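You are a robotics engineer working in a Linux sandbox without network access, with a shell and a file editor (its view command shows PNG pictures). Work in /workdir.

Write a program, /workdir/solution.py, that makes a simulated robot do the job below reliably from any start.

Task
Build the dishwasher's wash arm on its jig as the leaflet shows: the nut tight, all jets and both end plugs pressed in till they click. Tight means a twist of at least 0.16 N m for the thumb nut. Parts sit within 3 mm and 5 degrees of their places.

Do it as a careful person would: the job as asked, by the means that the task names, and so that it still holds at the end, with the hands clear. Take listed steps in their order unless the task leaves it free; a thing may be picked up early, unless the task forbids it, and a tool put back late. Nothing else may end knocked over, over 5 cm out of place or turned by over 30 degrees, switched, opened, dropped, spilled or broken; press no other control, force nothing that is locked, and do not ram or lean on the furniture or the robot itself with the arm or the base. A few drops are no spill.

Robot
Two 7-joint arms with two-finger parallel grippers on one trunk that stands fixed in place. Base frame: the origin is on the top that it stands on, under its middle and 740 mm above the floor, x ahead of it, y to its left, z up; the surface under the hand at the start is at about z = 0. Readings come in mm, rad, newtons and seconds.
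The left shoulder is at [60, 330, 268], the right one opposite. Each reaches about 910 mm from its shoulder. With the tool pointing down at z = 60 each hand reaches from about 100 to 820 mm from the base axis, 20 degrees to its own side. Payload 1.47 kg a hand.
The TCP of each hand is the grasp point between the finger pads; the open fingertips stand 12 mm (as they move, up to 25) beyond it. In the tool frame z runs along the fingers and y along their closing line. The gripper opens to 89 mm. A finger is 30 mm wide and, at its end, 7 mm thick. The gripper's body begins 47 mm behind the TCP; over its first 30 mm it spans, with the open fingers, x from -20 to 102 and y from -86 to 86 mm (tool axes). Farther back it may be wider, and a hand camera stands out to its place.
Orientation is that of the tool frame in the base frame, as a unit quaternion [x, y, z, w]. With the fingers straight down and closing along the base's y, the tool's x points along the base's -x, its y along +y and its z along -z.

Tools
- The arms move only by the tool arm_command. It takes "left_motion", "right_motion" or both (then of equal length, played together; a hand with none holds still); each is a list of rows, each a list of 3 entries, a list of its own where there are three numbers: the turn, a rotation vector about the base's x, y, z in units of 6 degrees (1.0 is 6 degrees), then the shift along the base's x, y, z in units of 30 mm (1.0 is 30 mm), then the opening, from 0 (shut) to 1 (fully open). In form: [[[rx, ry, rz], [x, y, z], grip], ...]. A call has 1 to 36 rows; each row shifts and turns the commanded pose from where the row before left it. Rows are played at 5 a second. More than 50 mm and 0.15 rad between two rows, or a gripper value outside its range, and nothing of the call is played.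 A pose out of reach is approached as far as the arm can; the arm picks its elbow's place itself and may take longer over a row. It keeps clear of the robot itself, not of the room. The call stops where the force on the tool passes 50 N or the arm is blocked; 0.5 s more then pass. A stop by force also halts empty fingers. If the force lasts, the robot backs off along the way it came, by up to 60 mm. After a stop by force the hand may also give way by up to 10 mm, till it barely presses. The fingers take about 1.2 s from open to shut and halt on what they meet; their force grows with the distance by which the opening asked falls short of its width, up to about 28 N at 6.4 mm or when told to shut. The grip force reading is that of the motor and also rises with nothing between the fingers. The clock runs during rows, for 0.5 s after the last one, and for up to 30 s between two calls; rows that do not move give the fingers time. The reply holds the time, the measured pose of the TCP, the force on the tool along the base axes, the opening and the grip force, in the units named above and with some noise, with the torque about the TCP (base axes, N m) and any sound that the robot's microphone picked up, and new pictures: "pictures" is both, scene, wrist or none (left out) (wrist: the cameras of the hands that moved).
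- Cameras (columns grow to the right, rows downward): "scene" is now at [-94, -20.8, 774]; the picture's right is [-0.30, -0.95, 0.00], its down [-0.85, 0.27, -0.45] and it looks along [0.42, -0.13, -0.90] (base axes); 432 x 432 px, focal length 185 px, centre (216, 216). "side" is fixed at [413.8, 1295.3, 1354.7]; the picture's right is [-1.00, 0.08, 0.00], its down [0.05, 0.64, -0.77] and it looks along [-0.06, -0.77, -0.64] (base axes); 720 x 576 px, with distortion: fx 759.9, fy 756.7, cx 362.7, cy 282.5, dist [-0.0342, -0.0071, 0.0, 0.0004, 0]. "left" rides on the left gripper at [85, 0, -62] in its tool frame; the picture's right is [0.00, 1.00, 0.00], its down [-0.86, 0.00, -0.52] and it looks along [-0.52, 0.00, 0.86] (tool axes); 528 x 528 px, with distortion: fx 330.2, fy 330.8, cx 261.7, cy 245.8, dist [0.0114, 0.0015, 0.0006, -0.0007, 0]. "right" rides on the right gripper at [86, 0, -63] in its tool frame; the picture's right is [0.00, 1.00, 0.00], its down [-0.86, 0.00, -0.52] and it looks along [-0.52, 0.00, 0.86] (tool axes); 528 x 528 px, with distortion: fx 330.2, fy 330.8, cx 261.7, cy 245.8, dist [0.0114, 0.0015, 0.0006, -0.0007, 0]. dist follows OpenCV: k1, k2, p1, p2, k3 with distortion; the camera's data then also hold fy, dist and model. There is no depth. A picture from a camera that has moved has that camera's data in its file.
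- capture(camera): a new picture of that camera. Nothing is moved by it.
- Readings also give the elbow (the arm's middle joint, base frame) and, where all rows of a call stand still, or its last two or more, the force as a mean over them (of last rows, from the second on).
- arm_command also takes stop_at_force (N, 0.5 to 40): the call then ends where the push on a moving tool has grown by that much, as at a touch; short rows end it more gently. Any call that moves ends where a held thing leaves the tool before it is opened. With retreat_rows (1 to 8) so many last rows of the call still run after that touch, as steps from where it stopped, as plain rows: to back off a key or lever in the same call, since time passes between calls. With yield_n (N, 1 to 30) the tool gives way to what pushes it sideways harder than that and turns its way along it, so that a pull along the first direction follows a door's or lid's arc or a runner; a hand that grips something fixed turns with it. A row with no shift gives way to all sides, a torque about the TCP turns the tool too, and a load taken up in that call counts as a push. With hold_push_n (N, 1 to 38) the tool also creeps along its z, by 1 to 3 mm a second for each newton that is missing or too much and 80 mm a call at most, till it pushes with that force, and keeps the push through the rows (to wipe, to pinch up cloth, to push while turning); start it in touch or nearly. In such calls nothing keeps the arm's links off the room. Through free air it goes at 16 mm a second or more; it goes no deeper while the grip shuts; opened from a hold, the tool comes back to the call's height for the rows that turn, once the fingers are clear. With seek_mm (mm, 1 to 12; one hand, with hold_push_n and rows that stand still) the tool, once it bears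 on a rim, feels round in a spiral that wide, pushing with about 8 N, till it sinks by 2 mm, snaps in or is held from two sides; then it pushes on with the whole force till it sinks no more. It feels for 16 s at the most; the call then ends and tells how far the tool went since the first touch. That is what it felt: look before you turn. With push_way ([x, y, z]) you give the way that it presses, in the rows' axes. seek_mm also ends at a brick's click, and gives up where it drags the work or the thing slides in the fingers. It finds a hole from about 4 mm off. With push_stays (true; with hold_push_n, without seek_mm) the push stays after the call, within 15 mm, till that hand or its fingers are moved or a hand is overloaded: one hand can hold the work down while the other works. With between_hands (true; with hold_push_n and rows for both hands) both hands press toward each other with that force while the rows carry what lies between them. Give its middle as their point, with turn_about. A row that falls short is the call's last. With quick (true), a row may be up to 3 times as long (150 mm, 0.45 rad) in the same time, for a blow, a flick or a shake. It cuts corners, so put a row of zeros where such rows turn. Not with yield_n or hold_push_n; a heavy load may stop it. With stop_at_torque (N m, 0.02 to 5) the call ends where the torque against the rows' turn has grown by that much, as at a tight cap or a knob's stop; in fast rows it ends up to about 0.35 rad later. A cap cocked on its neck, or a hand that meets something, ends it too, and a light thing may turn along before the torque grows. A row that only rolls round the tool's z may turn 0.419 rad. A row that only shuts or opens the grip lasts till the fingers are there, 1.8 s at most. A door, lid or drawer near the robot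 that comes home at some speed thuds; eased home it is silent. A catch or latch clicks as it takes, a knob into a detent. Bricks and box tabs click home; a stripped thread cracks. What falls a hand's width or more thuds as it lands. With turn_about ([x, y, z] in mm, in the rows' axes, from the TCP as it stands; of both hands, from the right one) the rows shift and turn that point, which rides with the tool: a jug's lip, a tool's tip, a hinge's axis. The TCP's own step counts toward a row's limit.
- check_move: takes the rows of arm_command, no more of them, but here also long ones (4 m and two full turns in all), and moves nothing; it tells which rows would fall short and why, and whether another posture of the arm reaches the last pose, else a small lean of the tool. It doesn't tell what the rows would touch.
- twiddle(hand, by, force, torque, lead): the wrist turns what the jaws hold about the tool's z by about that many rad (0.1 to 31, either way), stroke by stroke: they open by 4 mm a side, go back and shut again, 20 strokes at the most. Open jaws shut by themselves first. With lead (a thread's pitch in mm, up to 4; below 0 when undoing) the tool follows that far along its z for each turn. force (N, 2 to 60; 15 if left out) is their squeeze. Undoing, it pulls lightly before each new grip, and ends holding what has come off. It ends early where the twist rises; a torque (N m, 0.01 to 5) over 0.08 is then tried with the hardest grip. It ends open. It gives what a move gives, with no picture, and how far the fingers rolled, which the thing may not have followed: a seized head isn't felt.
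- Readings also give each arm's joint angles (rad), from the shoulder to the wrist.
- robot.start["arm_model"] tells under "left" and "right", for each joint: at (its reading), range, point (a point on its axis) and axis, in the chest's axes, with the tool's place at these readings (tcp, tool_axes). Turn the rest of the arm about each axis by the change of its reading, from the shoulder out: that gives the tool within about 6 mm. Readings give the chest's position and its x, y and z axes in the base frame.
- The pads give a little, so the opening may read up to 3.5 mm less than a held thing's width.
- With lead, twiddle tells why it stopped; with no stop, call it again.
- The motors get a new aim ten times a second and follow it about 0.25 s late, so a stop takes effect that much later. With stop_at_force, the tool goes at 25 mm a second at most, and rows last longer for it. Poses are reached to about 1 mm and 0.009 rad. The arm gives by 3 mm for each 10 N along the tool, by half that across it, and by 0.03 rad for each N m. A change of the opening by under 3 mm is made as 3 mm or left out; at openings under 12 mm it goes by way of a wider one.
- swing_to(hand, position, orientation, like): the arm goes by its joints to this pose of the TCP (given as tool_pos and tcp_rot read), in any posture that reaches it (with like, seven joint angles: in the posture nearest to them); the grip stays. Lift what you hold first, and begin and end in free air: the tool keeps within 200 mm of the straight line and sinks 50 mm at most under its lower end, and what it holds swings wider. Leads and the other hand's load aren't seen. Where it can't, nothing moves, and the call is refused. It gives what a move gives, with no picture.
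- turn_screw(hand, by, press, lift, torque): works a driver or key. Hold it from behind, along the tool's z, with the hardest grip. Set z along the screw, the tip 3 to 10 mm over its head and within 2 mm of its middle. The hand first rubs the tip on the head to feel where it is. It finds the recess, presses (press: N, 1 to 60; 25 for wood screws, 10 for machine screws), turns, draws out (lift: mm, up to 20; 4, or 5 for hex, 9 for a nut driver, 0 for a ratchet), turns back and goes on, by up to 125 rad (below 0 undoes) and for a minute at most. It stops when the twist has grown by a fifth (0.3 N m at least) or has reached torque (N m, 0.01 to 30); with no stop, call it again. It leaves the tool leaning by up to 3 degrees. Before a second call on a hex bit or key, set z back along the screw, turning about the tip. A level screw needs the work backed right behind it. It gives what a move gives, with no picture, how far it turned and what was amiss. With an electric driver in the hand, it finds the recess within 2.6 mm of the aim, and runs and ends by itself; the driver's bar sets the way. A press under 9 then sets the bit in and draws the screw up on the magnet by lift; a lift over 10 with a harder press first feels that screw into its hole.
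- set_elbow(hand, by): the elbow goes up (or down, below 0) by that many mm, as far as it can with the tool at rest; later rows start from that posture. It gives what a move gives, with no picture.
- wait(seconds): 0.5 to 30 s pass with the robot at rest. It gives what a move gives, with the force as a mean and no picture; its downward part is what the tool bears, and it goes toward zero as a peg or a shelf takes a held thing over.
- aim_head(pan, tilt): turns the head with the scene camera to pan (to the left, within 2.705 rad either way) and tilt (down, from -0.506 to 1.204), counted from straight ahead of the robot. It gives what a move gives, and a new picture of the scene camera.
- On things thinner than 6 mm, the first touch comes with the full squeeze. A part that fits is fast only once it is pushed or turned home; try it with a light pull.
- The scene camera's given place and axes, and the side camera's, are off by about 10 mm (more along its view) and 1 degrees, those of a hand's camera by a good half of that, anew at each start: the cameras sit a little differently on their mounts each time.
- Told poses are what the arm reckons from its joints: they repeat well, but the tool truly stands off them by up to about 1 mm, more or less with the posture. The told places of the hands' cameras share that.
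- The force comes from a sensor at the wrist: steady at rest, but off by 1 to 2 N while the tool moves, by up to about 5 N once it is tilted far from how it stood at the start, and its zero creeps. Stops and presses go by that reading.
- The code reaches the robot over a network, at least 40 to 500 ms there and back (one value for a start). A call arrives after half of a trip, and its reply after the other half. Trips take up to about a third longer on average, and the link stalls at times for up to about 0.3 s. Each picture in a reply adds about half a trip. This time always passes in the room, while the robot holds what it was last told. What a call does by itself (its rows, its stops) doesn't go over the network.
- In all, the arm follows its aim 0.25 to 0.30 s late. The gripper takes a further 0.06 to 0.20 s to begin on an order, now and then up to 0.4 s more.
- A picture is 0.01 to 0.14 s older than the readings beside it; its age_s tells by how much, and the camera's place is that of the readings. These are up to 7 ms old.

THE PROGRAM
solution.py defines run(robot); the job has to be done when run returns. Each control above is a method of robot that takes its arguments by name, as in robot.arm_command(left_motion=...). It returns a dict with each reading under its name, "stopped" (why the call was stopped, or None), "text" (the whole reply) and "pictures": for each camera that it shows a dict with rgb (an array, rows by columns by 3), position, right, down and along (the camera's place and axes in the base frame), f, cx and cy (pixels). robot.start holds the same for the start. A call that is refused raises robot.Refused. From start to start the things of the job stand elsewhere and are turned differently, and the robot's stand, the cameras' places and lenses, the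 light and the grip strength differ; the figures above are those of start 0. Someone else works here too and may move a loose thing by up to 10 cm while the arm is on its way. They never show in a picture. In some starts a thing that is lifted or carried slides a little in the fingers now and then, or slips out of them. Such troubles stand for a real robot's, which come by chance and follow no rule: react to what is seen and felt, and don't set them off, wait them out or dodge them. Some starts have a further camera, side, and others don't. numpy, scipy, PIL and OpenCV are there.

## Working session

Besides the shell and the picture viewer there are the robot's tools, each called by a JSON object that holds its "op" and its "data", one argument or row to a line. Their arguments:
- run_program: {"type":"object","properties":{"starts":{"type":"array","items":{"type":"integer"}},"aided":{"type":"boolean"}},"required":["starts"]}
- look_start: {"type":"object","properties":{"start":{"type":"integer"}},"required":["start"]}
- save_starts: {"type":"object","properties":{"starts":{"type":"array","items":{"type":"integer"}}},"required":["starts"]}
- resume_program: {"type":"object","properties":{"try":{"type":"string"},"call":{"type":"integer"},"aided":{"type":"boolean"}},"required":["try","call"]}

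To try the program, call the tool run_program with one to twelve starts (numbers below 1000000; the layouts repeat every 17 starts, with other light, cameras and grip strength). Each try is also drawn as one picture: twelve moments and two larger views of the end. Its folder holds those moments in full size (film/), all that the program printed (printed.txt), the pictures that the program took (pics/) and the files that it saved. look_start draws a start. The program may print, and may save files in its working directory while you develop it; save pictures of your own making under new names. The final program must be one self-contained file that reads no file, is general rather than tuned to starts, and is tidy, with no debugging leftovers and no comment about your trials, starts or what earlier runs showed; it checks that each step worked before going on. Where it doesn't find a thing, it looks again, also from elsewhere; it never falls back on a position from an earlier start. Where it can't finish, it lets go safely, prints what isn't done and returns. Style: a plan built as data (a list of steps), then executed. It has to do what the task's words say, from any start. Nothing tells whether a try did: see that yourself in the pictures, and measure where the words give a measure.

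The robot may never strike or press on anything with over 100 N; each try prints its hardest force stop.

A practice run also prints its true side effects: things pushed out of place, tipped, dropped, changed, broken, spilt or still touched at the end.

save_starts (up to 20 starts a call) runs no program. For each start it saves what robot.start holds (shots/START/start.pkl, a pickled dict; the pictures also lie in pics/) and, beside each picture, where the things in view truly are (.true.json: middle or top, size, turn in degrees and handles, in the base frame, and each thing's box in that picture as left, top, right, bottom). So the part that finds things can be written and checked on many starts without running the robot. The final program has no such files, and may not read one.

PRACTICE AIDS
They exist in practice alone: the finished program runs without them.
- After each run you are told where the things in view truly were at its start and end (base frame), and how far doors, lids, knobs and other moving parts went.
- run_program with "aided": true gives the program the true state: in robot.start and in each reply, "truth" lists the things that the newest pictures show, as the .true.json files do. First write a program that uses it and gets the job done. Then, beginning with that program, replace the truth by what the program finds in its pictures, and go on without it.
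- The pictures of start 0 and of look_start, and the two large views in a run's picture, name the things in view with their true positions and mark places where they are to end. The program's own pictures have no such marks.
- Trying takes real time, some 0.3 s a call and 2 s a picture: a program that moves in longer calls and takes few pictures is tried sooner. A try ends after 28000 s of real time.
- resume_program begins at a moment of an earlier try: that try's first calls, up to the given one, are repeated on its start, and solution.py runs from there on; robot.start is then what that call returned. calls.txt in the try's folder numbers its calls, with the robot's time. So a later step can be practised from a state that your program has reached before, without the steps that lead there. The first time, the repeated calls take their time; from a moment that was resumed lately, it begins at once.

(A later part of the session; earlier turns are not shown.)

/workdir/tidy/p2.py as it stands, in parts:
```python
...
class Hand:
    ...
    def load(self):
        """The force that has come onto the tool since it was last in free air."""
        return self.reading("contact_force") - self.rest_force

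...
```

View /workdir/v/a.png

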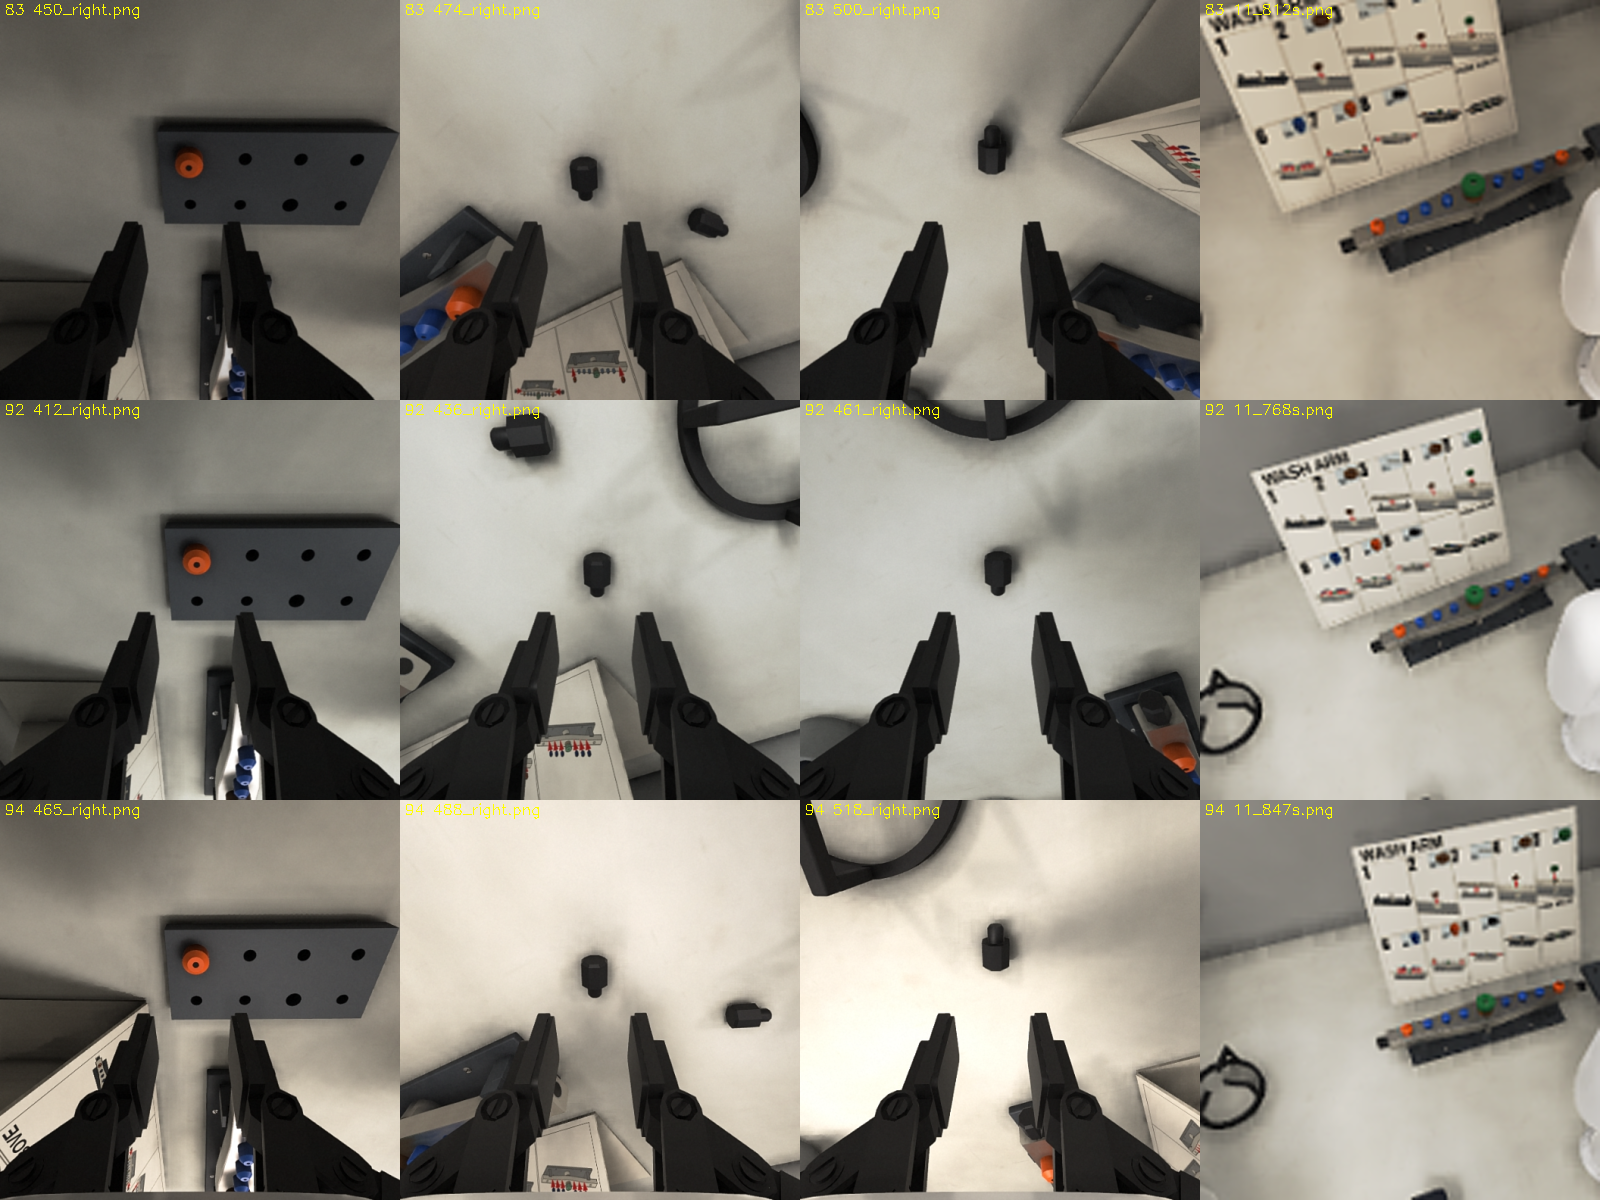

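```bash
cd /workdir && cat > dev/ends.py <<'EOF'
import sys,glob,cv2,numpy as np
run=sys.argv[1]; tiles=[]
for d in sorted(glob.glob(f'runs/{run}_start*'),key=lambda d:int(d.split('start')[1])):
    im=cv2.imread(sorted(glob.glob(d+'/film/*.png'))[-1]); f=im.astype(int)
    g=(f[...,1]-np.maximum(f[...,0],f[...,2])>14).astype(np.uint8); g[:, :250]=0; g[:130]=0; g[260:]=0; g[:,420:]=0
    n,l,st,c=cv2.connectedComponentsWithStats(g); big=[k for k in range(1,n) if st[k,4]>=6]
    x,y=(c[max(big,key=lambda k:c[k][1])] if big else (320,200)); x,y=int(x),int(y)
    t=cv2.resize(im[y-32:y+32,x-64:x+64],None,fx=4,fy=4,interpolation=cv2.INTER_CUBIC)
    t=(255*(t/255.)**0.75).astype(np.uint8); cv2.putText(t,d.split('_')[-1],(4,16),0,0.6,(0,0,255),2); tiles.append(t)
while len(tiles)%3: tiles.append(tiles[0]*0)
cv2.imwrite('v/a.png',np.vstack([np.hstack(tiles[i:i+3]) for i in range(0,len(tiles),3)]))
EOF
python3 dev/ends.py 030
```

```text
(no output)
```

View /workdir/v/a.png

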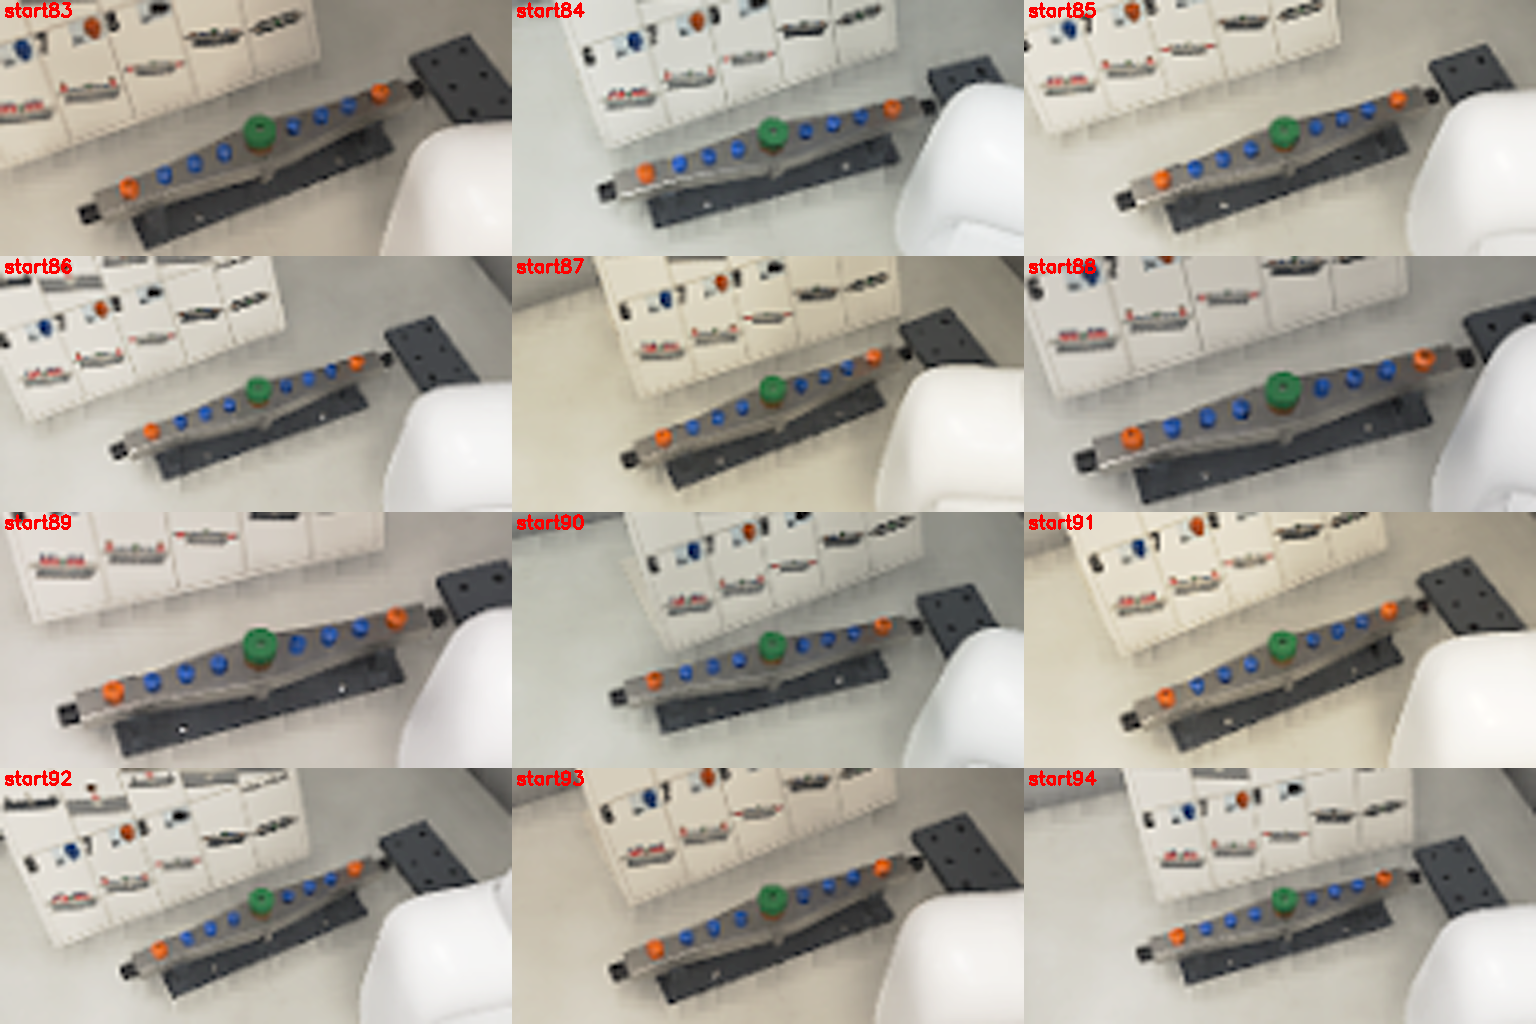

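{"op": "run_program", "data": {
  "starts": [95,96,97,98,99,4211,17893,60412,135007,388126,702559,941380]
}}

```text
start 95: the program ran to its end; ended at 800 s after 486 calls; force stops 0; side effects: none; picture: runs/031_start95/film.png
truly, at the start (base frame, mm): wash arm middle [213.0, -230.0, 12.0], turned -93.0 degrees; bearing ring middle [170.0, 29.0, 5.0], turned -56.0 degrees; bearing ring middle [277.0, 16.0, 5.0], turned -149.0 degrees; blue jet middle [249.0, -468.0, 19.0], turned -90.0 degrees; blue jet middle [293.0, -512.0, 19.0], turned -90.0 degrees; blue jet middle [337.0, -468.0, 19.0], turned -90.0 degrees; blue jet middle [337.0, -512.0, 19.0], turned -90.0 degrees; blue jet middle [381.0, -468.0, 19.0], turned -90.0 degrees; blue jet middle [249.0, -512.0, 19.0], turned -90.0 degrees; orange jet middle [293.0, -468.0, 19.0], turned -90.0 degrees; orange jet middle [381.0, -512.0, 19.0], turned -90.0 degrees; end plug middle [426.0, 75.0, 10.0], turned -100.0 degrees; end plug middle [493.0, 64.0, 10.0], turned -92.0 degrees; thumb nut middle [233.0, 81.0, 9.0], turned 56.0 degrees; wash arm leaflet middle [539.0, -221.0, 133.0], turned -90.0 degrees
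truly, at the end (base frame, mm): wash arm middle [330.0, -199.0, 51.0], turned -90.0 degrees; bearing ring middle [330.0, -200.0, 68.0], turned -55.0 degrees; bearing ring middle [330.0, -200.0, 35.0], turned -150.0 degrees; blue jet middle [330.0, -157.0, 66.0], turned 1.0 degrees; blue jet middle [331.0, -276.0, 66.0], turned -90.0 degrees; blue jet middle [329.0, -87.0, 66.0], turned -179.0 degrees; blue jet middle [330.0, -241.0, 66.0], turned -30.0 degrees; blue jet middle [329.0, -122.0, 66.0], turned -91.0 degrees; blue jet middle [331.0, -311.0, 66.0], turned -89.0 degrees; orange jet middle [329.0, -47.0, 66.0], turned -90.0 degrees; orange jet middle [331.0, -351.0, 66.0], turned -90.0 degrees; end plug middle [329.0, -5.0, 51.0], turned -180.0 degrees; end plug middle [331.0, -395.0, 51.0], turned 0.0 degrees; thumb nut middle [330.0, -200.0, 82.0], turned 62.0 degrees; pan support middle [345.0, 300.0, 31.0], turned -70.0 degrees; spill ring middle [345.0, 459.0, 9.0], turned -90.0 degrees
The wash arm is built.

start 96: the program ran to its end; ended at 888 s after 563 calls; force stops 0; side effects: none; picture: runs/031_start96/film.png
truly, at the start (base frame, mm): wash arm middle [213.0, -233.0, 12.0], turned 101.0 degrees; bearing ring middle [294.0, 113.0, 5.0], turned -178.0 degrees; bearing ring middle [426.0, -50.0, 5.0], turned -24.0 degrees; blue jet middle [299.0, -518.0, 19.0], turned -90.0 degrees; blue jet middle [343.0, -562.0, 19.0], turned -90.0 degrees; blue jet middle [387.0, -518.0, 19.0], turned -90.0 degrees; blue jet middle [387.0, -562.0, 19.0], turned -90.0 degrees; blue jet middle [431.0, -518.0, 19.0], turned -90.0 degrees; blue jet middle [299.0, -562.0, 19.0], turned -90.0 degrees; orange jet middle [343.0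, -518.0, 19.0], turned -90.0 degrees; orange jet middle [431.0, -562.0, 19.0], turned -90.0 degrees; end plug middle [315.0, -55.0, 10.0], turned -126.0 degrees; end plug middle [456.0, 116.0, 10.0], turned -89.0 degrees; thumb nut middle [465.0, -123.0, 9.0], turned 168.0 degrees
truly, at the end (base frame, mm): wash arm middle [380.0, -249.0, 51.0], turned 90.0 degrees; bearing ring middle [380.0, -250.0, 68.0], turned -163.0 degrees; blue jet middle [380.0, -326.0, 66.0], turned -89.0 degrees; blue jet middle [380.0, -291.0, 66.0], turned -29.0 degrees; blue jet middle [381.0, -361.0, 66.0], turned -90.0 degrees; orange jet middle [381.0, -401.0, 66.0], turned -90.0 degrees; end plug middle [379.0, -55.0, 51.0], turned -180.0 degrees; end plug middle [381.0, -444.0, 51.0], turned 0.0 degrees; thumb nut middle [380.0, -250.0, 82.0], turned -133.0 degrees; spill ring middle [395.0, 409.0, 9.0], turned -90.0 degrees; pan support middle [395.0, 250.0, 31.0], turned -70.0 degrees; large burner cap middle [228.0, 430.0, 8.0], turned -90.0 degrees; small burner head middle [228.0, 340.0, 13.0], turned 75.0 degrees; wash arm leaflet middle [607.0, -223.0, 133.0], turned -90.0 degrees
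lower ring: the bearing ring does not sit in its place
orange jet at 152 mm: the orange jet slipped out
The wash arm is built.

start 97: the program ran to its end; ended at 652 s after 391 calls; force stops 0; side effects: none; picture: runs/031_start97/film.png
truly, at the start (base frame, mm): wash arm middle [246.0, -266.0, 12.0], turned 101.0 degrees; bearing ring middle [73.0, -106.0, 5.0], turned 88.0 degrees; bearing ring middle [436.0, 1.0, 5.0], turned 66.0 degrees; blue jet middle [299.0, -518.0, 19.0], turned -90.0 degrees; blue jet middle [343.0, -562.0, 19.0], turned -90.0 degrees; blue jet middle [387.0, -518.0, 19.0], turned -90.0 degrees; blue jet middle [387.0, -562.0, 19.0], turned -90.0 degrees; blue jet middle [431.0, -518.0, 19.0], turned -90.0 degrees; blue jet middle [299.0, -562.0, 19.0], turned -90.0 degrees; orange jet middle [343.0, -518.0, 19.0], turned -90.0 degrees; orange jet middle [431.0, -562.0, 19.0], turned -90.0 degrees; end plug middle [363.0, -42.0, 10.0], turned -123.0 degrees; end plug middle [460.0, 86.0, 10.0], turned -86.0 degrees; thumb nut middle [451.0, -122.0, 9.0], turned -125.0 degrees
truly, at the end (base frame, mm): wash arm middle [380.0, -250.0, 51.0], turned 90.0 degrees; bearing ring middle [380.0, -250.0, 68.0], turned 88.0 degrees; bearing ring middle [380.0, -250.0, 35.0], turned 65.0 degrees; blue jet middle [381.0, -208.0, 66.0], turned 0.0 degrees; blue jet middle [380.0, -327.0, 66.0], turned -91.0 degrees; blue jet middle [381.0, -138.0, 66.0], turned 179.0 degrees; blue jet middle [380.0, -292.0, 66.0], turned -30.0 degrees; blue jet middle [381.0, -173.0, 66.0], turned -90.0 degrees; blue jet middle [380.0, -362.0, 66.0], turned -90.0 degrees; orange jet middle [381.0, -98.0, 66.0], turned -90.0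 degrees; orange jet middle [380.0, -402.0, 66.0], turned -90.0 degrees; end plug middle [381.0, -55.0, 51.0], turned 180.0 degrees; end plug middle [380.0, -444.0, 51.0], turned 0.0 degrees; thumb nut middle [380.0, -250.0, 82.0], turned -44.0 degrees; spill ring middle [395.0, 409.0, 9.0], turned -90.0 degrees; pan support middle [395.0, 250.0, 31.0], turned -70.0 degrees
The wash arm is built.

start 98: the program ran to its end; ended at 713 s after 421 calls; force stops 0; side effects: none; picture: runs/031_start98/film.png
truly, at the start (base frame, mm): wash arm middle [230.0, -235.0, 12.0], turned -95.0 degrees; bearing ring middle [115.0, -83.0, 5.0], turned -78.0 degrees; bearing ring middle [484.0, 146.0, 5.0], turned 172.0 degrees; blue jet middle [249.0, -468.0, 19.0], turned -90.0 degrees; blue jet middle [293.0, -512.0, 19.0], turned -90.0 degrees; blue jet middle [337.0, -468.0, 19.0], turned -90.0 degrees; blue jet middle [337.0, -512.0, 19.0], turned -90.0 degrees; blue jet middle [381.0, -468.0, 19.0], turned -90.0 degrees; blue jet middle [249.0, -512.0, 19.0], turned -90.0 degrees; orange jet middle [293.0, -468.0, 19.0], turned -90.0 degrees; orange jet middle [381.0, -512.0, 19.0], turned -90.0 degrees; end plug middle [499.0, -30.0, 10.0], turned -104.0 degrees; end plug middle [444.0, 32.0, 10.0], turned -98.0 degrees; thumb nut middle [292.0, 54.0, 9.0], turned 67.0 degrees; wash arm leaflet middle [567.0, -296.0, 133.0], turned -92.0 degrees
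truly, at the end (base frame, mm): wash arm middle [330.0, -199.0, 51.0], turned -90.0 degrees; bearing ring middle [330.0, -200.0, 35.0], turned -78.0 degrees; bearing ring middle [330.0, -200.0, 68.0], turned 172.0 degrees; blue jet middle [330.0, -157.0, 66.0], turned 0.0 degrees; blue jet middle [330.0, -276.0, 66.0], turned -90.0 degrees; blue jet middle [330.0, -87.0, 66.0], turned -180.0 degrees; blue jet middle [330.0, -241.0, 66.0], turned -29.0 degrees; blue jet middle [330.0, -122.0, 66.0], turned -90.0 degrees; blue jet middle [330.0, -311.0, 66.0], turned -90.0 degrees; orange jet middle [330.0, -47.0, 66.0], turned -90.0 degrees; orange jet middle [331.0, -351.0, 66.0], turned -90.0 degrees; end plug middle [330.0, -5.0, 51.0], turned -180.0 degrees; end plug middle [331.0, -394.0, 51.0], turned 0.0 degrees; thumb nut middle [330.0, -200.0, 82.0], turned 69.0 degrees; wash arm leaflet middle [567.0, -296.0, 133.0], turned -92.0 degrees; pan support middle [345.0, 300.0, 31.0], turned -70.0 degrees
The wash arm is built.

start 99: the program ran to its end; ended at 861 s after 469 calls; force stops 0; side effects: none; picture: runs/031_start99/film.png
truly, at the start (base frame, mm): wash arm middle [229.0, -254.0, 12.0], turned -91.0 degrees; bearing ring middle [366.0, -13.0, 5.0], turned -20.0 degrees; bearing ring middle [338.0, -65.0, 5.0], turned 87.0 degrees; blue jet middle [299.0, -518.0, 19.0], turned -90.0 degrees; blue jet middle [343.0, -562.0, 19.0], turned -90.0 degrees; blue jet middle [387.0, -518.0, 19.0], turned -90.0 degrees; blue jet middle [387.0, -562.0, 19.0], turned -90.0 degrees; blue jet middle [431.0, -518.0, 19.0], turned -90.0 degrees; blue jet middle [299.0, -562.0, 19.0], turned -90.0 degrees; orange jet middle [343.0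, -518.0, 19.0], turned -90.0 degrees; orange jet middle [431.0, -562.0, 19.0], turned -90.0 degrees; end plug middle [447.0, 14.0, 10.0], turned -120.0 degrees; end plug middle [451.0, 114.0, 10.0], turned -32.0 degrees; thumb nut middle [459.0, -69.0, 9.0], turned 44.0 degrees; wash arm leaflet middle [625.0, -209.0, 133.0], turned -91.0 degrees; pan support middle [395.0, 250.0, 31.0], turned -70.0 degrees
truly, at the end (base frame, mm): wash arm middle [380.0, -249.0, 51.0], turned -90.0 degrees; bearing ring middle [380.0, -250.0, 68.0], turned 108.0 degrees; blue jet middle [380.0, -326.0, 66.0], turned -89.0 degrees; blue jet middle [380.0, -291.0, 66.0], turned -30.0 degrees; blue jet middle [381.0, -361.0, 66.0], turned -89.0 degrees; orange jet middle [381.0, -401.0, 66.0], turned -89.0 degrees; end plug middle [379.0, -55.0, 51.0], turned -180.0 degrees; end plug middle [381.0, -444.0, 51.0], turned 0.0 degrees; thumb nut middle [380.0, -250.0, 82.0], turned 82.0 degrees; spill ring middle [395.0, 409.0, 9.0], turned -90.0 degrees; pan support middle [395.0, 250.0, 31.0], turned -70.0 degrees; large burner cap middle [228.0, 430.0, 8.0], turned -90.0 degrees; small burner head middle [228.0, 340.0, 13.0], turned 75.0 degrees; wash arm leaflet middle [625.0, -209.0, 133.0], turned -91.0 degrees
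clear the way for the wash arm: the fingers missed the bearing ring
The wash arm is built.

start 4211: the program ran to its end; ended at 829 s after 460 calls; force stops 0; side effects: none; picture: runs/031_start4211/film.png
truly, at the start (base frame, mm): wash arm middle [246.0, -266.0, 12.0], turned 101.0 degrees; bearing ring middle [73.0, -106.0, 5.0], turned 88.0 degrees; bearing ring middle [436.0, 1.0, 5.0], turned 66.0 degrees; blue jet middle [299.0, -518.0, 19.0], turned -90.0 degrees; blue jet middle [343.0, -562.0, 19.0], turned -90.0 degrees; blue jet middle [387.0, -518.0, 19.0], turned -90.0 degrees; blue jet middle [387.0, -562.0, 19.0], turned -90.0 degrees; blue jet middle [431.0, -518.0, 19.0], turned -90.0 degrees; blue jet middle [299.0, -562.0, 19.0], turned -90.0 degrees; orange jet middle [343.0, -518.0, 19.0], turned -90.0 degrees; orange jet middle [431.0, -562.0, 19.0], turned -90.0 degrees; end plug middle [363.0, -42.0, 10.0], turned -123.0 degrees; end plug middle [460.0, 86.0, 10.0], turned -86.0 degrees; thumb nut middle [451.0, -122.0, 9.0], turned -125.0 degrees; wash arm leaflet middle [604.0, -248.0, 133.0], turned -86.0 degrees; pan support middle [395.0, 250.0, 31.0], turned -70.0 degrees
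truly, at the end (base frame, mm): wash arm middle [380.0, -249.0, 51.0], turned 90.0 degrees; bearing ring middle [380.0, -249.0, 68.0], turned 89.0 degrees; bearing ring middle [380.0, -250.0, 35.0], turned 66.0 degrees; blue jet middle [380.0, -207.0, 66.0], turned 0.0 degrees; blue jet middle [380.0, -326.0, 66.0], turned -90.0 degrees; blue jet middle [380.0, -137.0, 66.0], turned -120.0 degrees; blue jet middle [380.0, -291.0, 66.0], turned -29.0 degrees; blue jet middle [380.0, -172.0, 66.0], turned -90.0 degrees; blue jet middle [380.0, -361.0, 66.0], turned -90.0 degrees; orange jet middle [380.0, -97.0, 66.0], turned -90.0 degrees; orange jet middle [380.0, -401.0, 66.0], turned -90.0 degrees; end plug middle [380.0, -55.0, 51.0], turned -180.0 degrees; end plug middle [380.0, -444.0, 51.0], turned 0.0 degrees; thumb nut middle [380.0, -250.0, 82.0], turned -47.0 degrees; spill ring middle [395.0, 409.0, 9.0], turned -90.0 degrees; pan support middle [395.0, 250.0, 31.0], turned -70.0 degrees
blue jet at 112 mm: the blue jet slipped out
The wash arm is built.

start 17893: the program ran to its end; ended at 671 s after 410 calls; force stops 0; side effects: none; picture: runs/031_start17893/film.png
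truly, at the start (base frame, mm): wash arm middle [268.0, -238.0, 12.0], turned -81.0 degrees; bearing ring middle [416.0, 47.0, 5.0], turned -102.0 degrees; bearing ring middle [240.0, 2.0, 5.0], turned 35.0 degrees; blue jet middle [299.0, -468.0, 19.0], turned -90.0 degrees; blue jet middle [343.0, -512.0, 19.0], turned -90.0 degrees; blue jet middle [387.0, -468.0, 19.0], turned -90.0 degrees; blue jet middle [387.0, -512.0, 19.0], turned -90.0 degrees; blue jet middle [431.0, -468.0, 19.0], turned -90.0 degrees; blue jet middle [299.0, -512.0, 19.0], turned -90.0 degrees; orange jet middle [343.0, -468.0, 19.0], turned -90.0 degrees; orange jet middle [431.0, -512.0, 19.0], turned -90.0 degrees; end plug middle [400.0, -20.0, 10.0], turned -104.0 degrees; end plug middle [420.0, 160.0, 10.0], turned -25.0 degrees; thumb nut middle [649.0, 71.0, 9.0], turned -114.0 degrees; wash arm leaflet middle [581.0, -251.0, 133.0], turned -92.0 degrees
truly, at the end (base frame, mm): wash arm middle [380.0, -199.0, 51.0], turned -90.0 degrees; bearing ring middle [380.0, -200.0, 68.0], turned -102.0 degrees; bearing ring middle [380.0, -200.0, 35.0], turned 35.0 degrees; blue jet middle [380.0, -157.0, 66.0], turned -1.0 degrees; blue jet middle [379.0, -276.0, 66.0], turned -91.0 degrees; blue jet middle [380.0, -87.0, 66.0], turned 179.0 degrees; blue jet middle [380.0, -241.0, 66.0], turned -30.0 degrees; blue jet middle [380.0, -122.0, 66.0], turned -90.0 degrees; blue jet middle [379.0, -311.0, 66.0], turned -90.0 degrees; orange jet middle [380.0, -47.0, 66.0], turned -90.0 degrees; orange jet middle [379.0, -351.0, 66.0], turned -91.0 degrees; end plug middle [380.0, -5.0, 51.0], turned 179.0 degrees; end plug middle [379.0, -395.0, 51.0], turned 0.0 degrees; thumb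 nut middle [380.0, -200.0, 82.0], turned -68.0 degrees; pan support middle [395.0, 300.0, 31.0], turned -70.0 degrees; spill ring middle [395.0, 459.0, 9.0], turned -90.0 degrees
The wash arm is built.

start 60412: the program ran to its end; ended at 707 s after 405 calls; force stops 0; side effects: none; picture: runs/031_start60412/film.png
truly, at the start (base frame, mm): wash arm middle [213.0, -233.0, 12.0], turned 101.0 degrees; bearing ring middle [294.0, 113.0, 5.0], turned -178.0 degrees; bearing ring middle [426.0, -50.0, 5.0], turned -24.0 degrees; blue jet middle [299.0, -518.0, 19.0], turned -90.0 degrees; blue jet middle [343.0, -562.0, 19.0], turned -90.0 degrees; blue jet middle [387.0, -518.0, 19.0], turned -90.0 degrees; blue jet middle [387.0, -562.0, 19.0], turned -90.0 degrees; blue jet middle [431.0, -518.0, 19.0], turned -90.0 degrees; blue jet middle [299.0, -562.0, 19.0], turned -90.0 degrees; orange jet middle [343.0, -518.0, 19.0], turned -90.0 degrees; orange jet middle [431.0, -562.0, 19.0], turned -90.0 degrees; end plug middle [315.0, -55.0, 10.0], turned -126.0 degrees; end plug middle [456.0, 116.0, 10.0], turned -89.0 degrees; thumb nut middle [465.0, -123.0, 9.0], turned 168.0 degrees; wash arm leaflet middle [607.0, -223.0, 133.0], turned -90.0 degrees; pan support middle [395.0, 250.0, 31.0], turned -70.0 degrees
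truly, at the end (base frame, mm): wash arm middle [380.0, -249.0, 51.0], turned 90.0 degrees; bearing ring middle [380.0, -250.0, 68.0], turned -148.0 degrees; bearing ring middle [380.0, -250.0, 35.0], turned -24.0 degrees; blue jet middle [380.0, -207.0, 66.0], turned 0.0 degrees; blue jet middle [380.0, -326.0, 66.0], turned -90.0 degrees; blue jet middle [380.0, -137.0, 66.0], turned -1.0 degrees; blue jet middle [380.0, -291.0, 66.0], turned -30.0 degrees; blue jet middle [380.0, -361.0, 66.0], turned -90.0 degrees; orange jet middle [380.0, -97.0, 66.0], turned -90.0 degrees; orange jet middle [380.0, -401.0, 66.0], turned -90.0 degrees; end plug middle [380.0, -55.0, 51.0], turned 180.0 degrees; end plug middle [380.0, -444.0, 51.0], turned 0.0 degrees; thumb nut middle [380.0, -250.0, 82.0], turned -130.0 degrees; spill ring middle [395.0, 409.0, 9.0], turned -90.0 degrees; pan support middle [395.0, 250.0, 31.0], turned -70.0 degrees; large burner cap middle [228.0, 430.0, 8.0], turned -90.0 degrees
upper ring: the fingers missed the bearing ring
The wash arm is built.

start 135007: the program ran to its end; ended at 873 s after 502 calls; force stops 0; side effects: none; picture: runs/031_start135007/film.png
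truly, at the start (base frame, mm): wash arm middle [213.0, -230.0, 12.0], turned -93.0 degrees; bearing ring middle [170.0, 29.0, 5.0], turned -56.0 degrees; bearing ring middle [277.0, 16.0, 5.0], turned -149.0 degrees; blue jet middle [249.0, -468.0, 19.0], turned -90.0 degrees; blue jet middle [293.0, -512.0, 19.0], turned -90.0 degrees; blue jet middle [337.0, -468.0, 19.0], turned -90.0 degrees; blue jet middle [337.0, -512.0, 19.0], turned -90.0 degrees; blue jet middle [381.0, -468.0, 19.0], turned -90.0 degrees; blue jet middle [249.0, -512.0, 19.0], turned -90.0 degrees; orange jet middle [293.0, -468.0, 19.0], turned -90.0 degrees; orange jet middle [381.0, -512.0, 19.0], turned -90.0 degrees; end plug middle [426.0, 75.0, 10.0], turned -100.0 degrees; end plug middle [493.0, 64.0, 10.0], turned -92.0 degrees; thumb nut middle [233.0, 81.0, 9.0], turned 56.0 degrees; wash arm leaflet middle [539.0, -221.0, 133.0], turned -90.0 degrees
truly, at the end (base frame, mm): wash arm middle [330.0, -199.0, 51.0], turned -90.0 degrees; bearing ring middle [330.0, -199.0, 68.0], turned -27.0 degrees; bearing ring middle [330.0, -200.0, 35.0], turned -154.0 degrees; blue jet middle [330.0, -276.0, 66.0], turned -91.0 degrees; blue jet middle [331.0, -87.0, 66.0], turned 179.0 degrees; blue jet middle [330.0, -241.0, 66.0], turned -30.0 degrees; blue jet middle [329.0, -311.0, 66.0], turned -91.0 degrees; orange jet middle [331.0, -47.0, 66.0], turned -90.0 degrees; orange jet middle [329.0, -351.0, 66.0], turned -91.0 degrees; end plug middle [331.0, -5.0, 51.0], turned 180.0 degrees; end plug middle [329.0, -394.0, 51.0], turned 0.0 degrees; thumb nut middle [330.0, -200.0, 82.0], turned -93.0 degrees; pan support middle [345.0, 300.0, 31.0], turned -70.0 degrees;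 spill ring middle [345.0, 459.0, 9.0], turned -90.0 degrees; wash arm leaflet middle [539.0, -221.0, 133.0], turned -90.0 degrees; small burner head middle [178.0, 390.0, 13.0], turned 75.0 degrees
upper ring: the fingers missed the bearing ring
The wash arm is built.

start 388126: the program ran to its end; ended at 739 s after 426 calls; force stops 0; side effects: none; picture: runs/031_start388126/film.png
truly, at the start (base frame, mm): wash arm middle [197.0, -238.0, 12.0], turned -86.0 degrees; bearing ring middle [186.0, 4.0, 5.0], turned 135.0 degrees; bearing ring middle [470.0, 119.0, 5.0], turned -171.0 degrees; blue jet middle [249.0, -468.0, 19.0], turned -90.0 degrees; blue jet middle [293.0, -512.0, 19.0], turned -90.0 degrees; blue jet middle [337.0, -468.0, 19.0], turned -90.0 degrees; blue jet middle [337.0, -512.0, 19.0], turned -90.0 degrees; blue jet middle [381.0, -468.0, 19.0], turned -90.0 degrees; blue jet middle [249.0, -512.0, 19.0], turned -90.0 degrees; orange jet middle [293.0, -468.0, 19.0], turned -90.0 degrees; orange jet middle [381.0, -512.0, 19.0], turned -90.0 degrees; end plug middle [423.0, 63.0, 10.0], turned -116.0 degrees; end plug middle [399.0, 126.0, 10.0], turned -40.0 degrees; thumb nut middle [238.0, 109.0, 9.0], turned 130.0 degrees; wash arm leaflet middle [533.0, -208.0, 133.0], turned -84.0 degrees
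truly, at the end (base frame, mm): wash arm middle [330.0, -199.0, 51.0], turned -90.0 degrees; bearing ring middle [330.0, -201.0, 35.0], turned 134.0 degrees; bearing ring middle [330.0, -200.0, 68.0], turned -158.0 degrees; blue jet middle [330.0, -157.0, 66.0], turned -1.0 degrees; blue jet middle [330.0, -276.0, 66.0], turned -90.0 degrees; blue jet middle [330.0, -87.0, 66.0], turned 180.0 degrees; blue jet middle [330.0, -241.0, 66.0], turned -30.0 degrees; blue jet middle [330.0, -122.0, 66.0], turned -90.0 degrees; blue jet middle [330.0, -311.0, 66.0], turned -90.0 degrees; orange jet middle [330.0, -47.0, 66.0], turned -90.0 degrees; orange jet middle [330.0, -351.0, 66.0], turned -90.0 degrees; end plug middle [329.0, -5.0, 51.0], turned 180.0 degrees; end plug middle [331.0, -394.0, 51.0], turned 0.0 degrees; thumb nut middle [330.0, -200.0, 82.0], turned 132.0 degrees; pan support middle [345.0, 300.0, 31.0], turned -70.0 degrees; spill ring middle [345.0, 459.0, 9.0], turned -90.0 degrees
The wash arm is built.

start 702559: the program ran to its end; ended at 824 s after 547 calls; force stops 0; side effects: none; picture: runs/031_start702559/film.png
truly, at the start (base frame, mm): wash arm middle [241.0, -221.0, 12.0], turned -88.0 degrees; bearing ring middle [242.0, 63.0, 5.0], turned 36.0 degrees; bearing ring middle [147.0, 42.0, 5.0], turned -150.0 degrees; blue jet middle [249.0, -468.0, 19.0], turned -90.0 degrees; blue jet middle [293.0, -512.0, 19.0], turned -90.0 degrees; blue jet middle [337.0, -468.0, 19.0], turned -90.0 degrees; blue jet middle [337.0, -512.0, 19.0], turned -90.0 degrees; blue jet middle [381.0, -468.0, 19.0], turned -90.0 degrees; blue jet middle [249.0, -512.0, 19.0], turned -90.0 degrees; orange jet middle [293.0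, -468.0, 19.0], turned -90.0 degrees; orange jet middle [381.0, -512.0, 19.0], turned -90.0 degrees; end plug middle [447.0, 33.0, 10.0], turned -94.0 degrees; end plug middle [495.0, 150.0, 10.0], turned -85.0 degrees; thumb nut middle [434.0, -157.0, 9.0], turned -172.0 degrees; wash arm leaflet middle [582.0, -138.0, 133.0], turned -90.0 degrees; pan support middle [345.0, 300.0, 31.0], turned -70.0 degrees
truly, at the end (base frame, mm): wash arm middle [330.0, -199.0, 51.0], turned -90.0 degrees; bearing ring middle [330.0, -200.0, 35.0], turned 35.0 degrees; bearing ring middle [330.0, -199.0, 68.0], turned -133.0 degrees; blue jet middle [330.0, -157.0, 66.0], turned 0.0 degrees; blue jet middle [331.0, -276.0, 66.0], turned -89.0 degrees; blue jet middle [329.0, -87.0, 66.0], turned -180.0 degrees; blue jet middle [330.0, -241.0, 66.0], turned -29.0 degrees; blue jet middle [330.0, -122.0, 66.0], turned -89.0 degrees; blue jet middle [331.0, -311.0, 66.0], turned -89.0 degrees; orange jet middle [329.0, -47.0, 66.0], turned -90.0 degrees; orange jet middle [331.0, -351.0, 66.0], turned -89.0 degrees; end plug middle [329.0, -5.0, 51.0], turned -180.0 degrees; end plug middle [331.0, -394.0, 51.0], turned 0.0 degrees; thumb nut middle [330.0, -200.0, 82.0], turned -163.0 degrees; pan support middle [345.0, 300.0, 31.0], turned -70.0 degrees; spill ring middle [345.0, 459.0, 9.0], turned -90.0 degrees
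The wash arm is built.

start 941380: the program ran to its end; ended at 661 s after 395 calls; force stops 0; side effects: none; picture: runs/031_start941380/film.png
truly, at the start (base frame, mm): wash arm middle [251.0, -231.0, 12.0], turned -79.0 degrees; bearing ring middle [336.0, 19.0, 5.0], turned -25.0 degrees; bearing ring middle [191.0, 56.0, 5.0], turned -73.0 degrees; blue jet middle [299.0, -468.0, 19.0], turned -90.0 degrees; blue jet middle [343.0, -512.0, 19.0], turned -90.0 degrees; blue jet middle [387.0, -468.0, 19.0], turned -90.0 degrees; blue jet middle [387.0, -512.0, 19.0], turned -90.0 degrees; blue jet middle [431.0, -468.0, 19.0], turned -90.0 degrees; blue jet middle [299.0, -512.0, 19.0], turned -90.0 degrees; orange jet middle [343.0, -468.0, 19.0], turned -90.0 degrees; orange jet middle [431.0, -512.0, 19.0], turned -90.0 degrees; end plug middle [452.0, 64.0, 10.0], turned -134.0 degrees; end plug middle [456.0, 130.0, 10.0], turned -55.0 degrees; thumb nut middle [323.0, 85.0, 9.0], turned 98.0 degrees; wash arm leaflet middle [590.0, -267.0, 133.0], turned -80.0 degrees
truly, at the end (base frame, mm): wash arm middle [380.0, -199.0, 51.0], turned -90.0 degrees; bearing ring middle [380.0, -200.0, 35.0], turned -24.0 degrees; bearing ring middle [380.0, -200.0, 68.0], turned -72.0 degrees; blue jet middle [380.0, -157.0, 66.0], turned -1.0 degrees; blue jet middle [380.0, -276.0, 66.0], turned -90.0 degrees; blue jet middle [380.0, -87.0, 66.0], turned 180.0 degrees; blue jet middle [380.0, -241.0, 66.0], turned -30.0 degrees; blue jet middle [380.0, -122.0, 66.0], turned -90.0 degrees; blue jet middle [380.0, -311.0, 66.0], turned -90.0 degrees; orange jet middle [380.0, -47.0, 66.0], turned -90.0 degrees; orange jet middle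 [380.0, -351.0, 66.0], turned -90.0 degrees; end plug middle [380.0, -5.0, 51.0], turned 180.0 degrees; end plug middle [380.0, -394.0, 51.0], turned 1.0 degrees; thumb nut middle [380.0, -200.0, 82.0], turned 102.0 degrees; pan support middle [395.0, 300.0, 31.0], turned -70.0 degrees; spill ring middle [395.0, 459.0, 9.0], turned -90.0 degrees
The wash arm is built.
```

```bash
cd /workdir; python3 dev/ends.py 031; md5sum solution.py final_v1.py runs/031_start96/solution.py; cat runs/03[01]_start*/printed.txt | grep -v 'is built' | sed 's/.*: //' | sort | uniq -c; grep -l 'slipped' runs/03[01]_start*/printed.txt; ls runs/031_start96/pics | grep png | head -40 | tr '\n' ' '; sed -n 40,110p runs/031_start96/calls.txt | tr '\n' ';'
```

```text
bd1c498e0085ec9f81d0e5704b5b7f5b  solution.py
bd1c498e0085ec9f81d0e5704b5b7f5b  final_v1.py
bd1c498e0085ec9f81d0e5704b5b7f5b  runs/031_start96/solution.py
      1 the bearing ring does not sit in its place
      5 the blue jet slipped out
      3 the fingers missed the bearing ring
      1 the fingers missed the thumb nut
      1 the orange jet slipped out
      1 the wash arm is not where it was
      3 the wash arm slipped out
runs/030_start83/printed.txt
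runs/030_start89/printed.txt
runs/030_start91/printed.txt
runs/030_start94/printed.txt
runs/031_start4211/printed.txt
runs/031_start96/printed.txt
000_left.png 000_right.png 000_scene.png 000_side.png 009_left.png 012_left.png 017_left.png 020_left.png 025_left.png 030_left.png 034_left.png 039_left.png 042_left.png 048_left.png 069_left.png 075_left.png 078_left.png 083_left.png 090_left.png 108_left.png 114_left.png 131_left.png 138_left.png 158_left.png 168_right.png 174_right.png 178_right.png 183_right.png 189_right.png 193_right.png 197_right.png 202_right.png 206_right.png 212_right.png 234_right.png 261_right.png 286_right.png 357_right.png 381_right.png 405_right.png 40 50.3 s check_move;41 53.8 s arm_command;42 53.9 s capture;43 55.2 s arm_command;44 57.7 s arm_command;45 59.3 s arm_command;46 60.5 s arm_command;47 60.7 s check_move;48 64.2 s arm_command;49 65.2 s arm_command;50 67.6 s arm_command;51 70.4 s arm_command;52 71.4 s arm_command;53 79.4 s arm_command;54 80.6 s arm_command;55 82.2 s arm_command;56 83.5 s arm_command;57 84.5 s arm_command;58 84.6 s capture;59 85.9 s arm_command;60 87.1 s arm_command;61 87.2 s check_move;62 90.2 s arm_command;63 90.3 s capture;64 90.5 s check_move;65 92.1 s arm_command;66 92.2 s capture;67 92.4 s check_move;68 96.8 s arm_command;69 98.1 s swing_to;70 98.1 s capture;71 98.5 s check_move;72 98.5 s check_move;73 98.7 s check_move;74 102.5 s arm_command;75 103.7 s swing_to;76 103.8 s capture;77 105.1 s arm_command;78 107.5 s arm_command;79 109.4 s arm_command;80 110.6 s arm_command;81 110.8 s check_move;82 113.4 s arm_command;83 114.5 s arm_command;84 115.5 s arm_command;85 118.1 s arm_command;86 125.2 s arm_command;87 126.3 s arm_command;88 128.0 s arm_command;89 129.2 s arm_command;90 130.2 s arm_command;91 130.3 s capture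;92 130.8 s check_move;93 130.8 s check_move;94 131.0 s check_move;95 134.4 s arm_command;96 134.5 s capture;97 135.8 s arm_command;98 138.1 s arm_command;99 139.9 s arm_command;100 141.1 s arm_command;101 141.3 s check_move;102 145.5 s arm_command;103 146.6 s arm_command;104 147.6 s arm_command;105 150.0 s arm_command;106 153.2 s arm_command;107 154.4 s arm_command;108 156.0 s arm_command;109 157.3 s arm_command;110 158.3 s arm_command;
```

View /workdir/v/a.png

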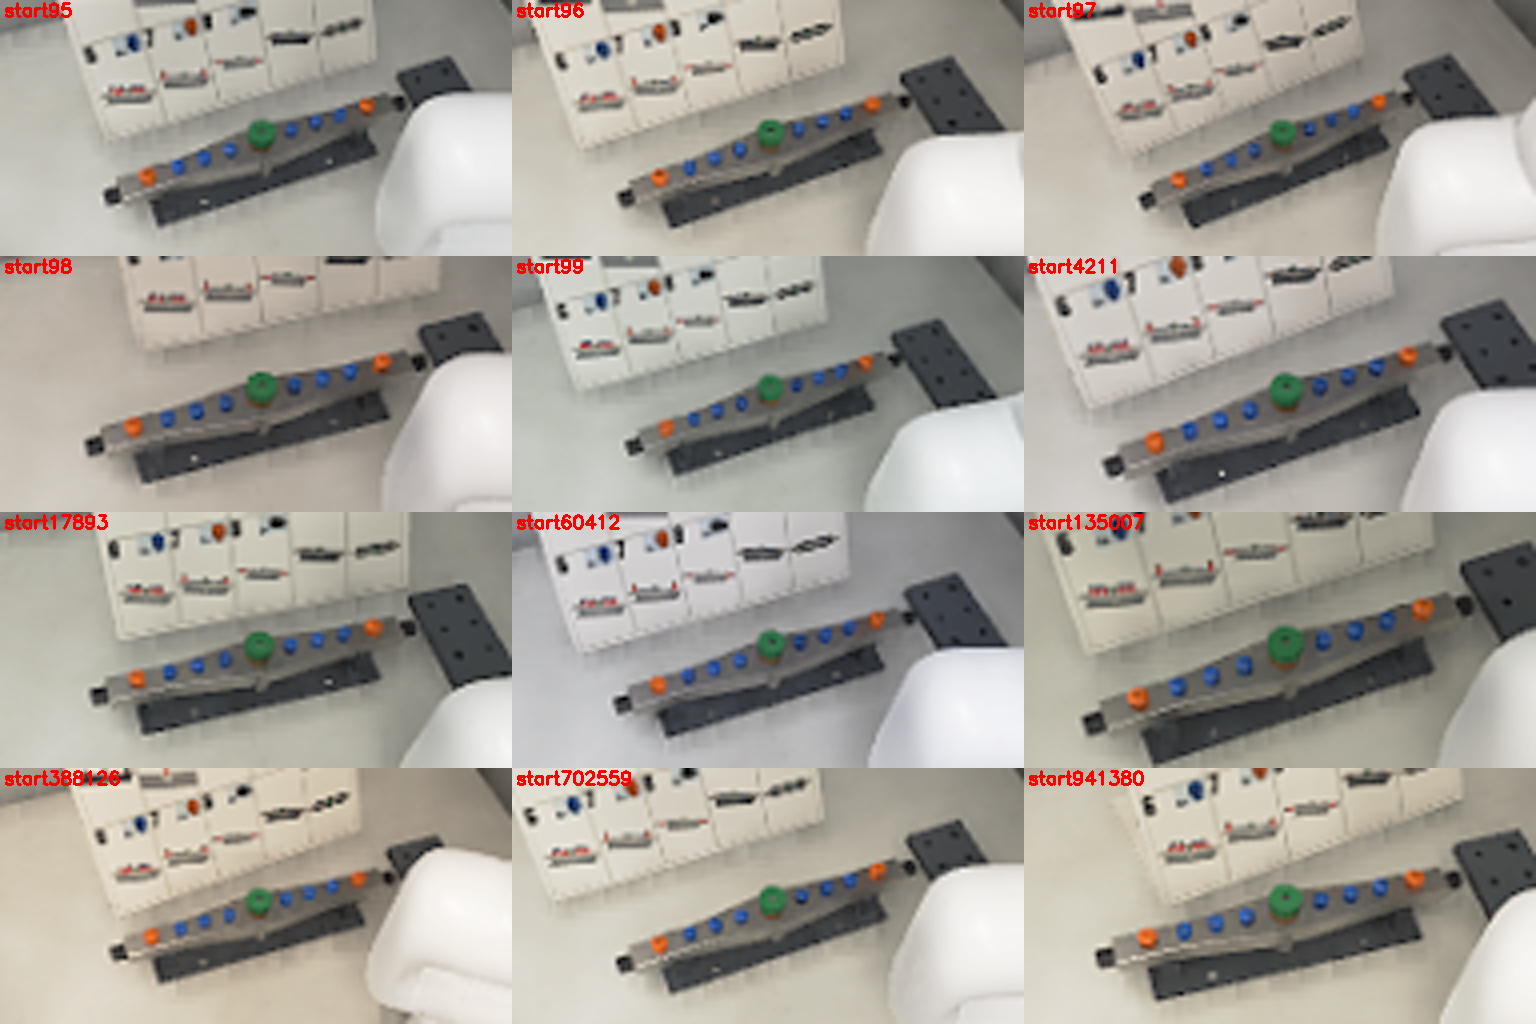

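```bash
cd /workdir && cat > dev/ringpics.py <<'EOF'
import sys,glob,json,cv2,numpy as np
J={'030_start83':(380,-250),'030_start84':(330,-200),'030_start92':(380,-250),'031_start99':(380,-250),'031_start96':(380,-250)}
rows=[]
for r,(x,y) in J.items():
    tiles=[]
    for p in sorted(glob.glob(f'runs/{r}/pics/*_left.png')):
        n=int(p.split('/')[-1][:3])
        if n<46: continue
        c=json.load(open(p[:-3]+'json')); q=np.array([x,y,45.])-c['position']
        z=q@c['along']
        if z<30: continue
        u,v=c['cx']+c['f']*(q@c['right'])/z, c['cy']+c['f']*(q@c['down'])/z
        R=int(c['f']*55/z)
        if not(10<u<518 and 10<v<518): continue
        im=cv2.copyMakeBorder(cv2.imread(p),300,300,300,300,cv2.BORDER_CONSTANT)
        t=cv2.resize(im[int(v)+300-R:int(v)+300+R,int(u)+300-R:int(u)+300+R],(220,220),interpolation=cv2.INTER_CUBIC)
        t=(255*(t/255.)**0.7).astype(np.uint8); cv2.putText(t,f'{r[9:]} #{n}',(4,14),0,0.5,(0,0,255),2); tiles.append(t)
    tiles=(tiles+[np.zeros((220,220,3),np.uint8)]*7)[:7]; rows.append(np.hstack(tiles))
cv2.imwrite('v/a.png',np.vstack(rows))
EOF
python3 dev/ringpics.py
```

```text
(no output)
```

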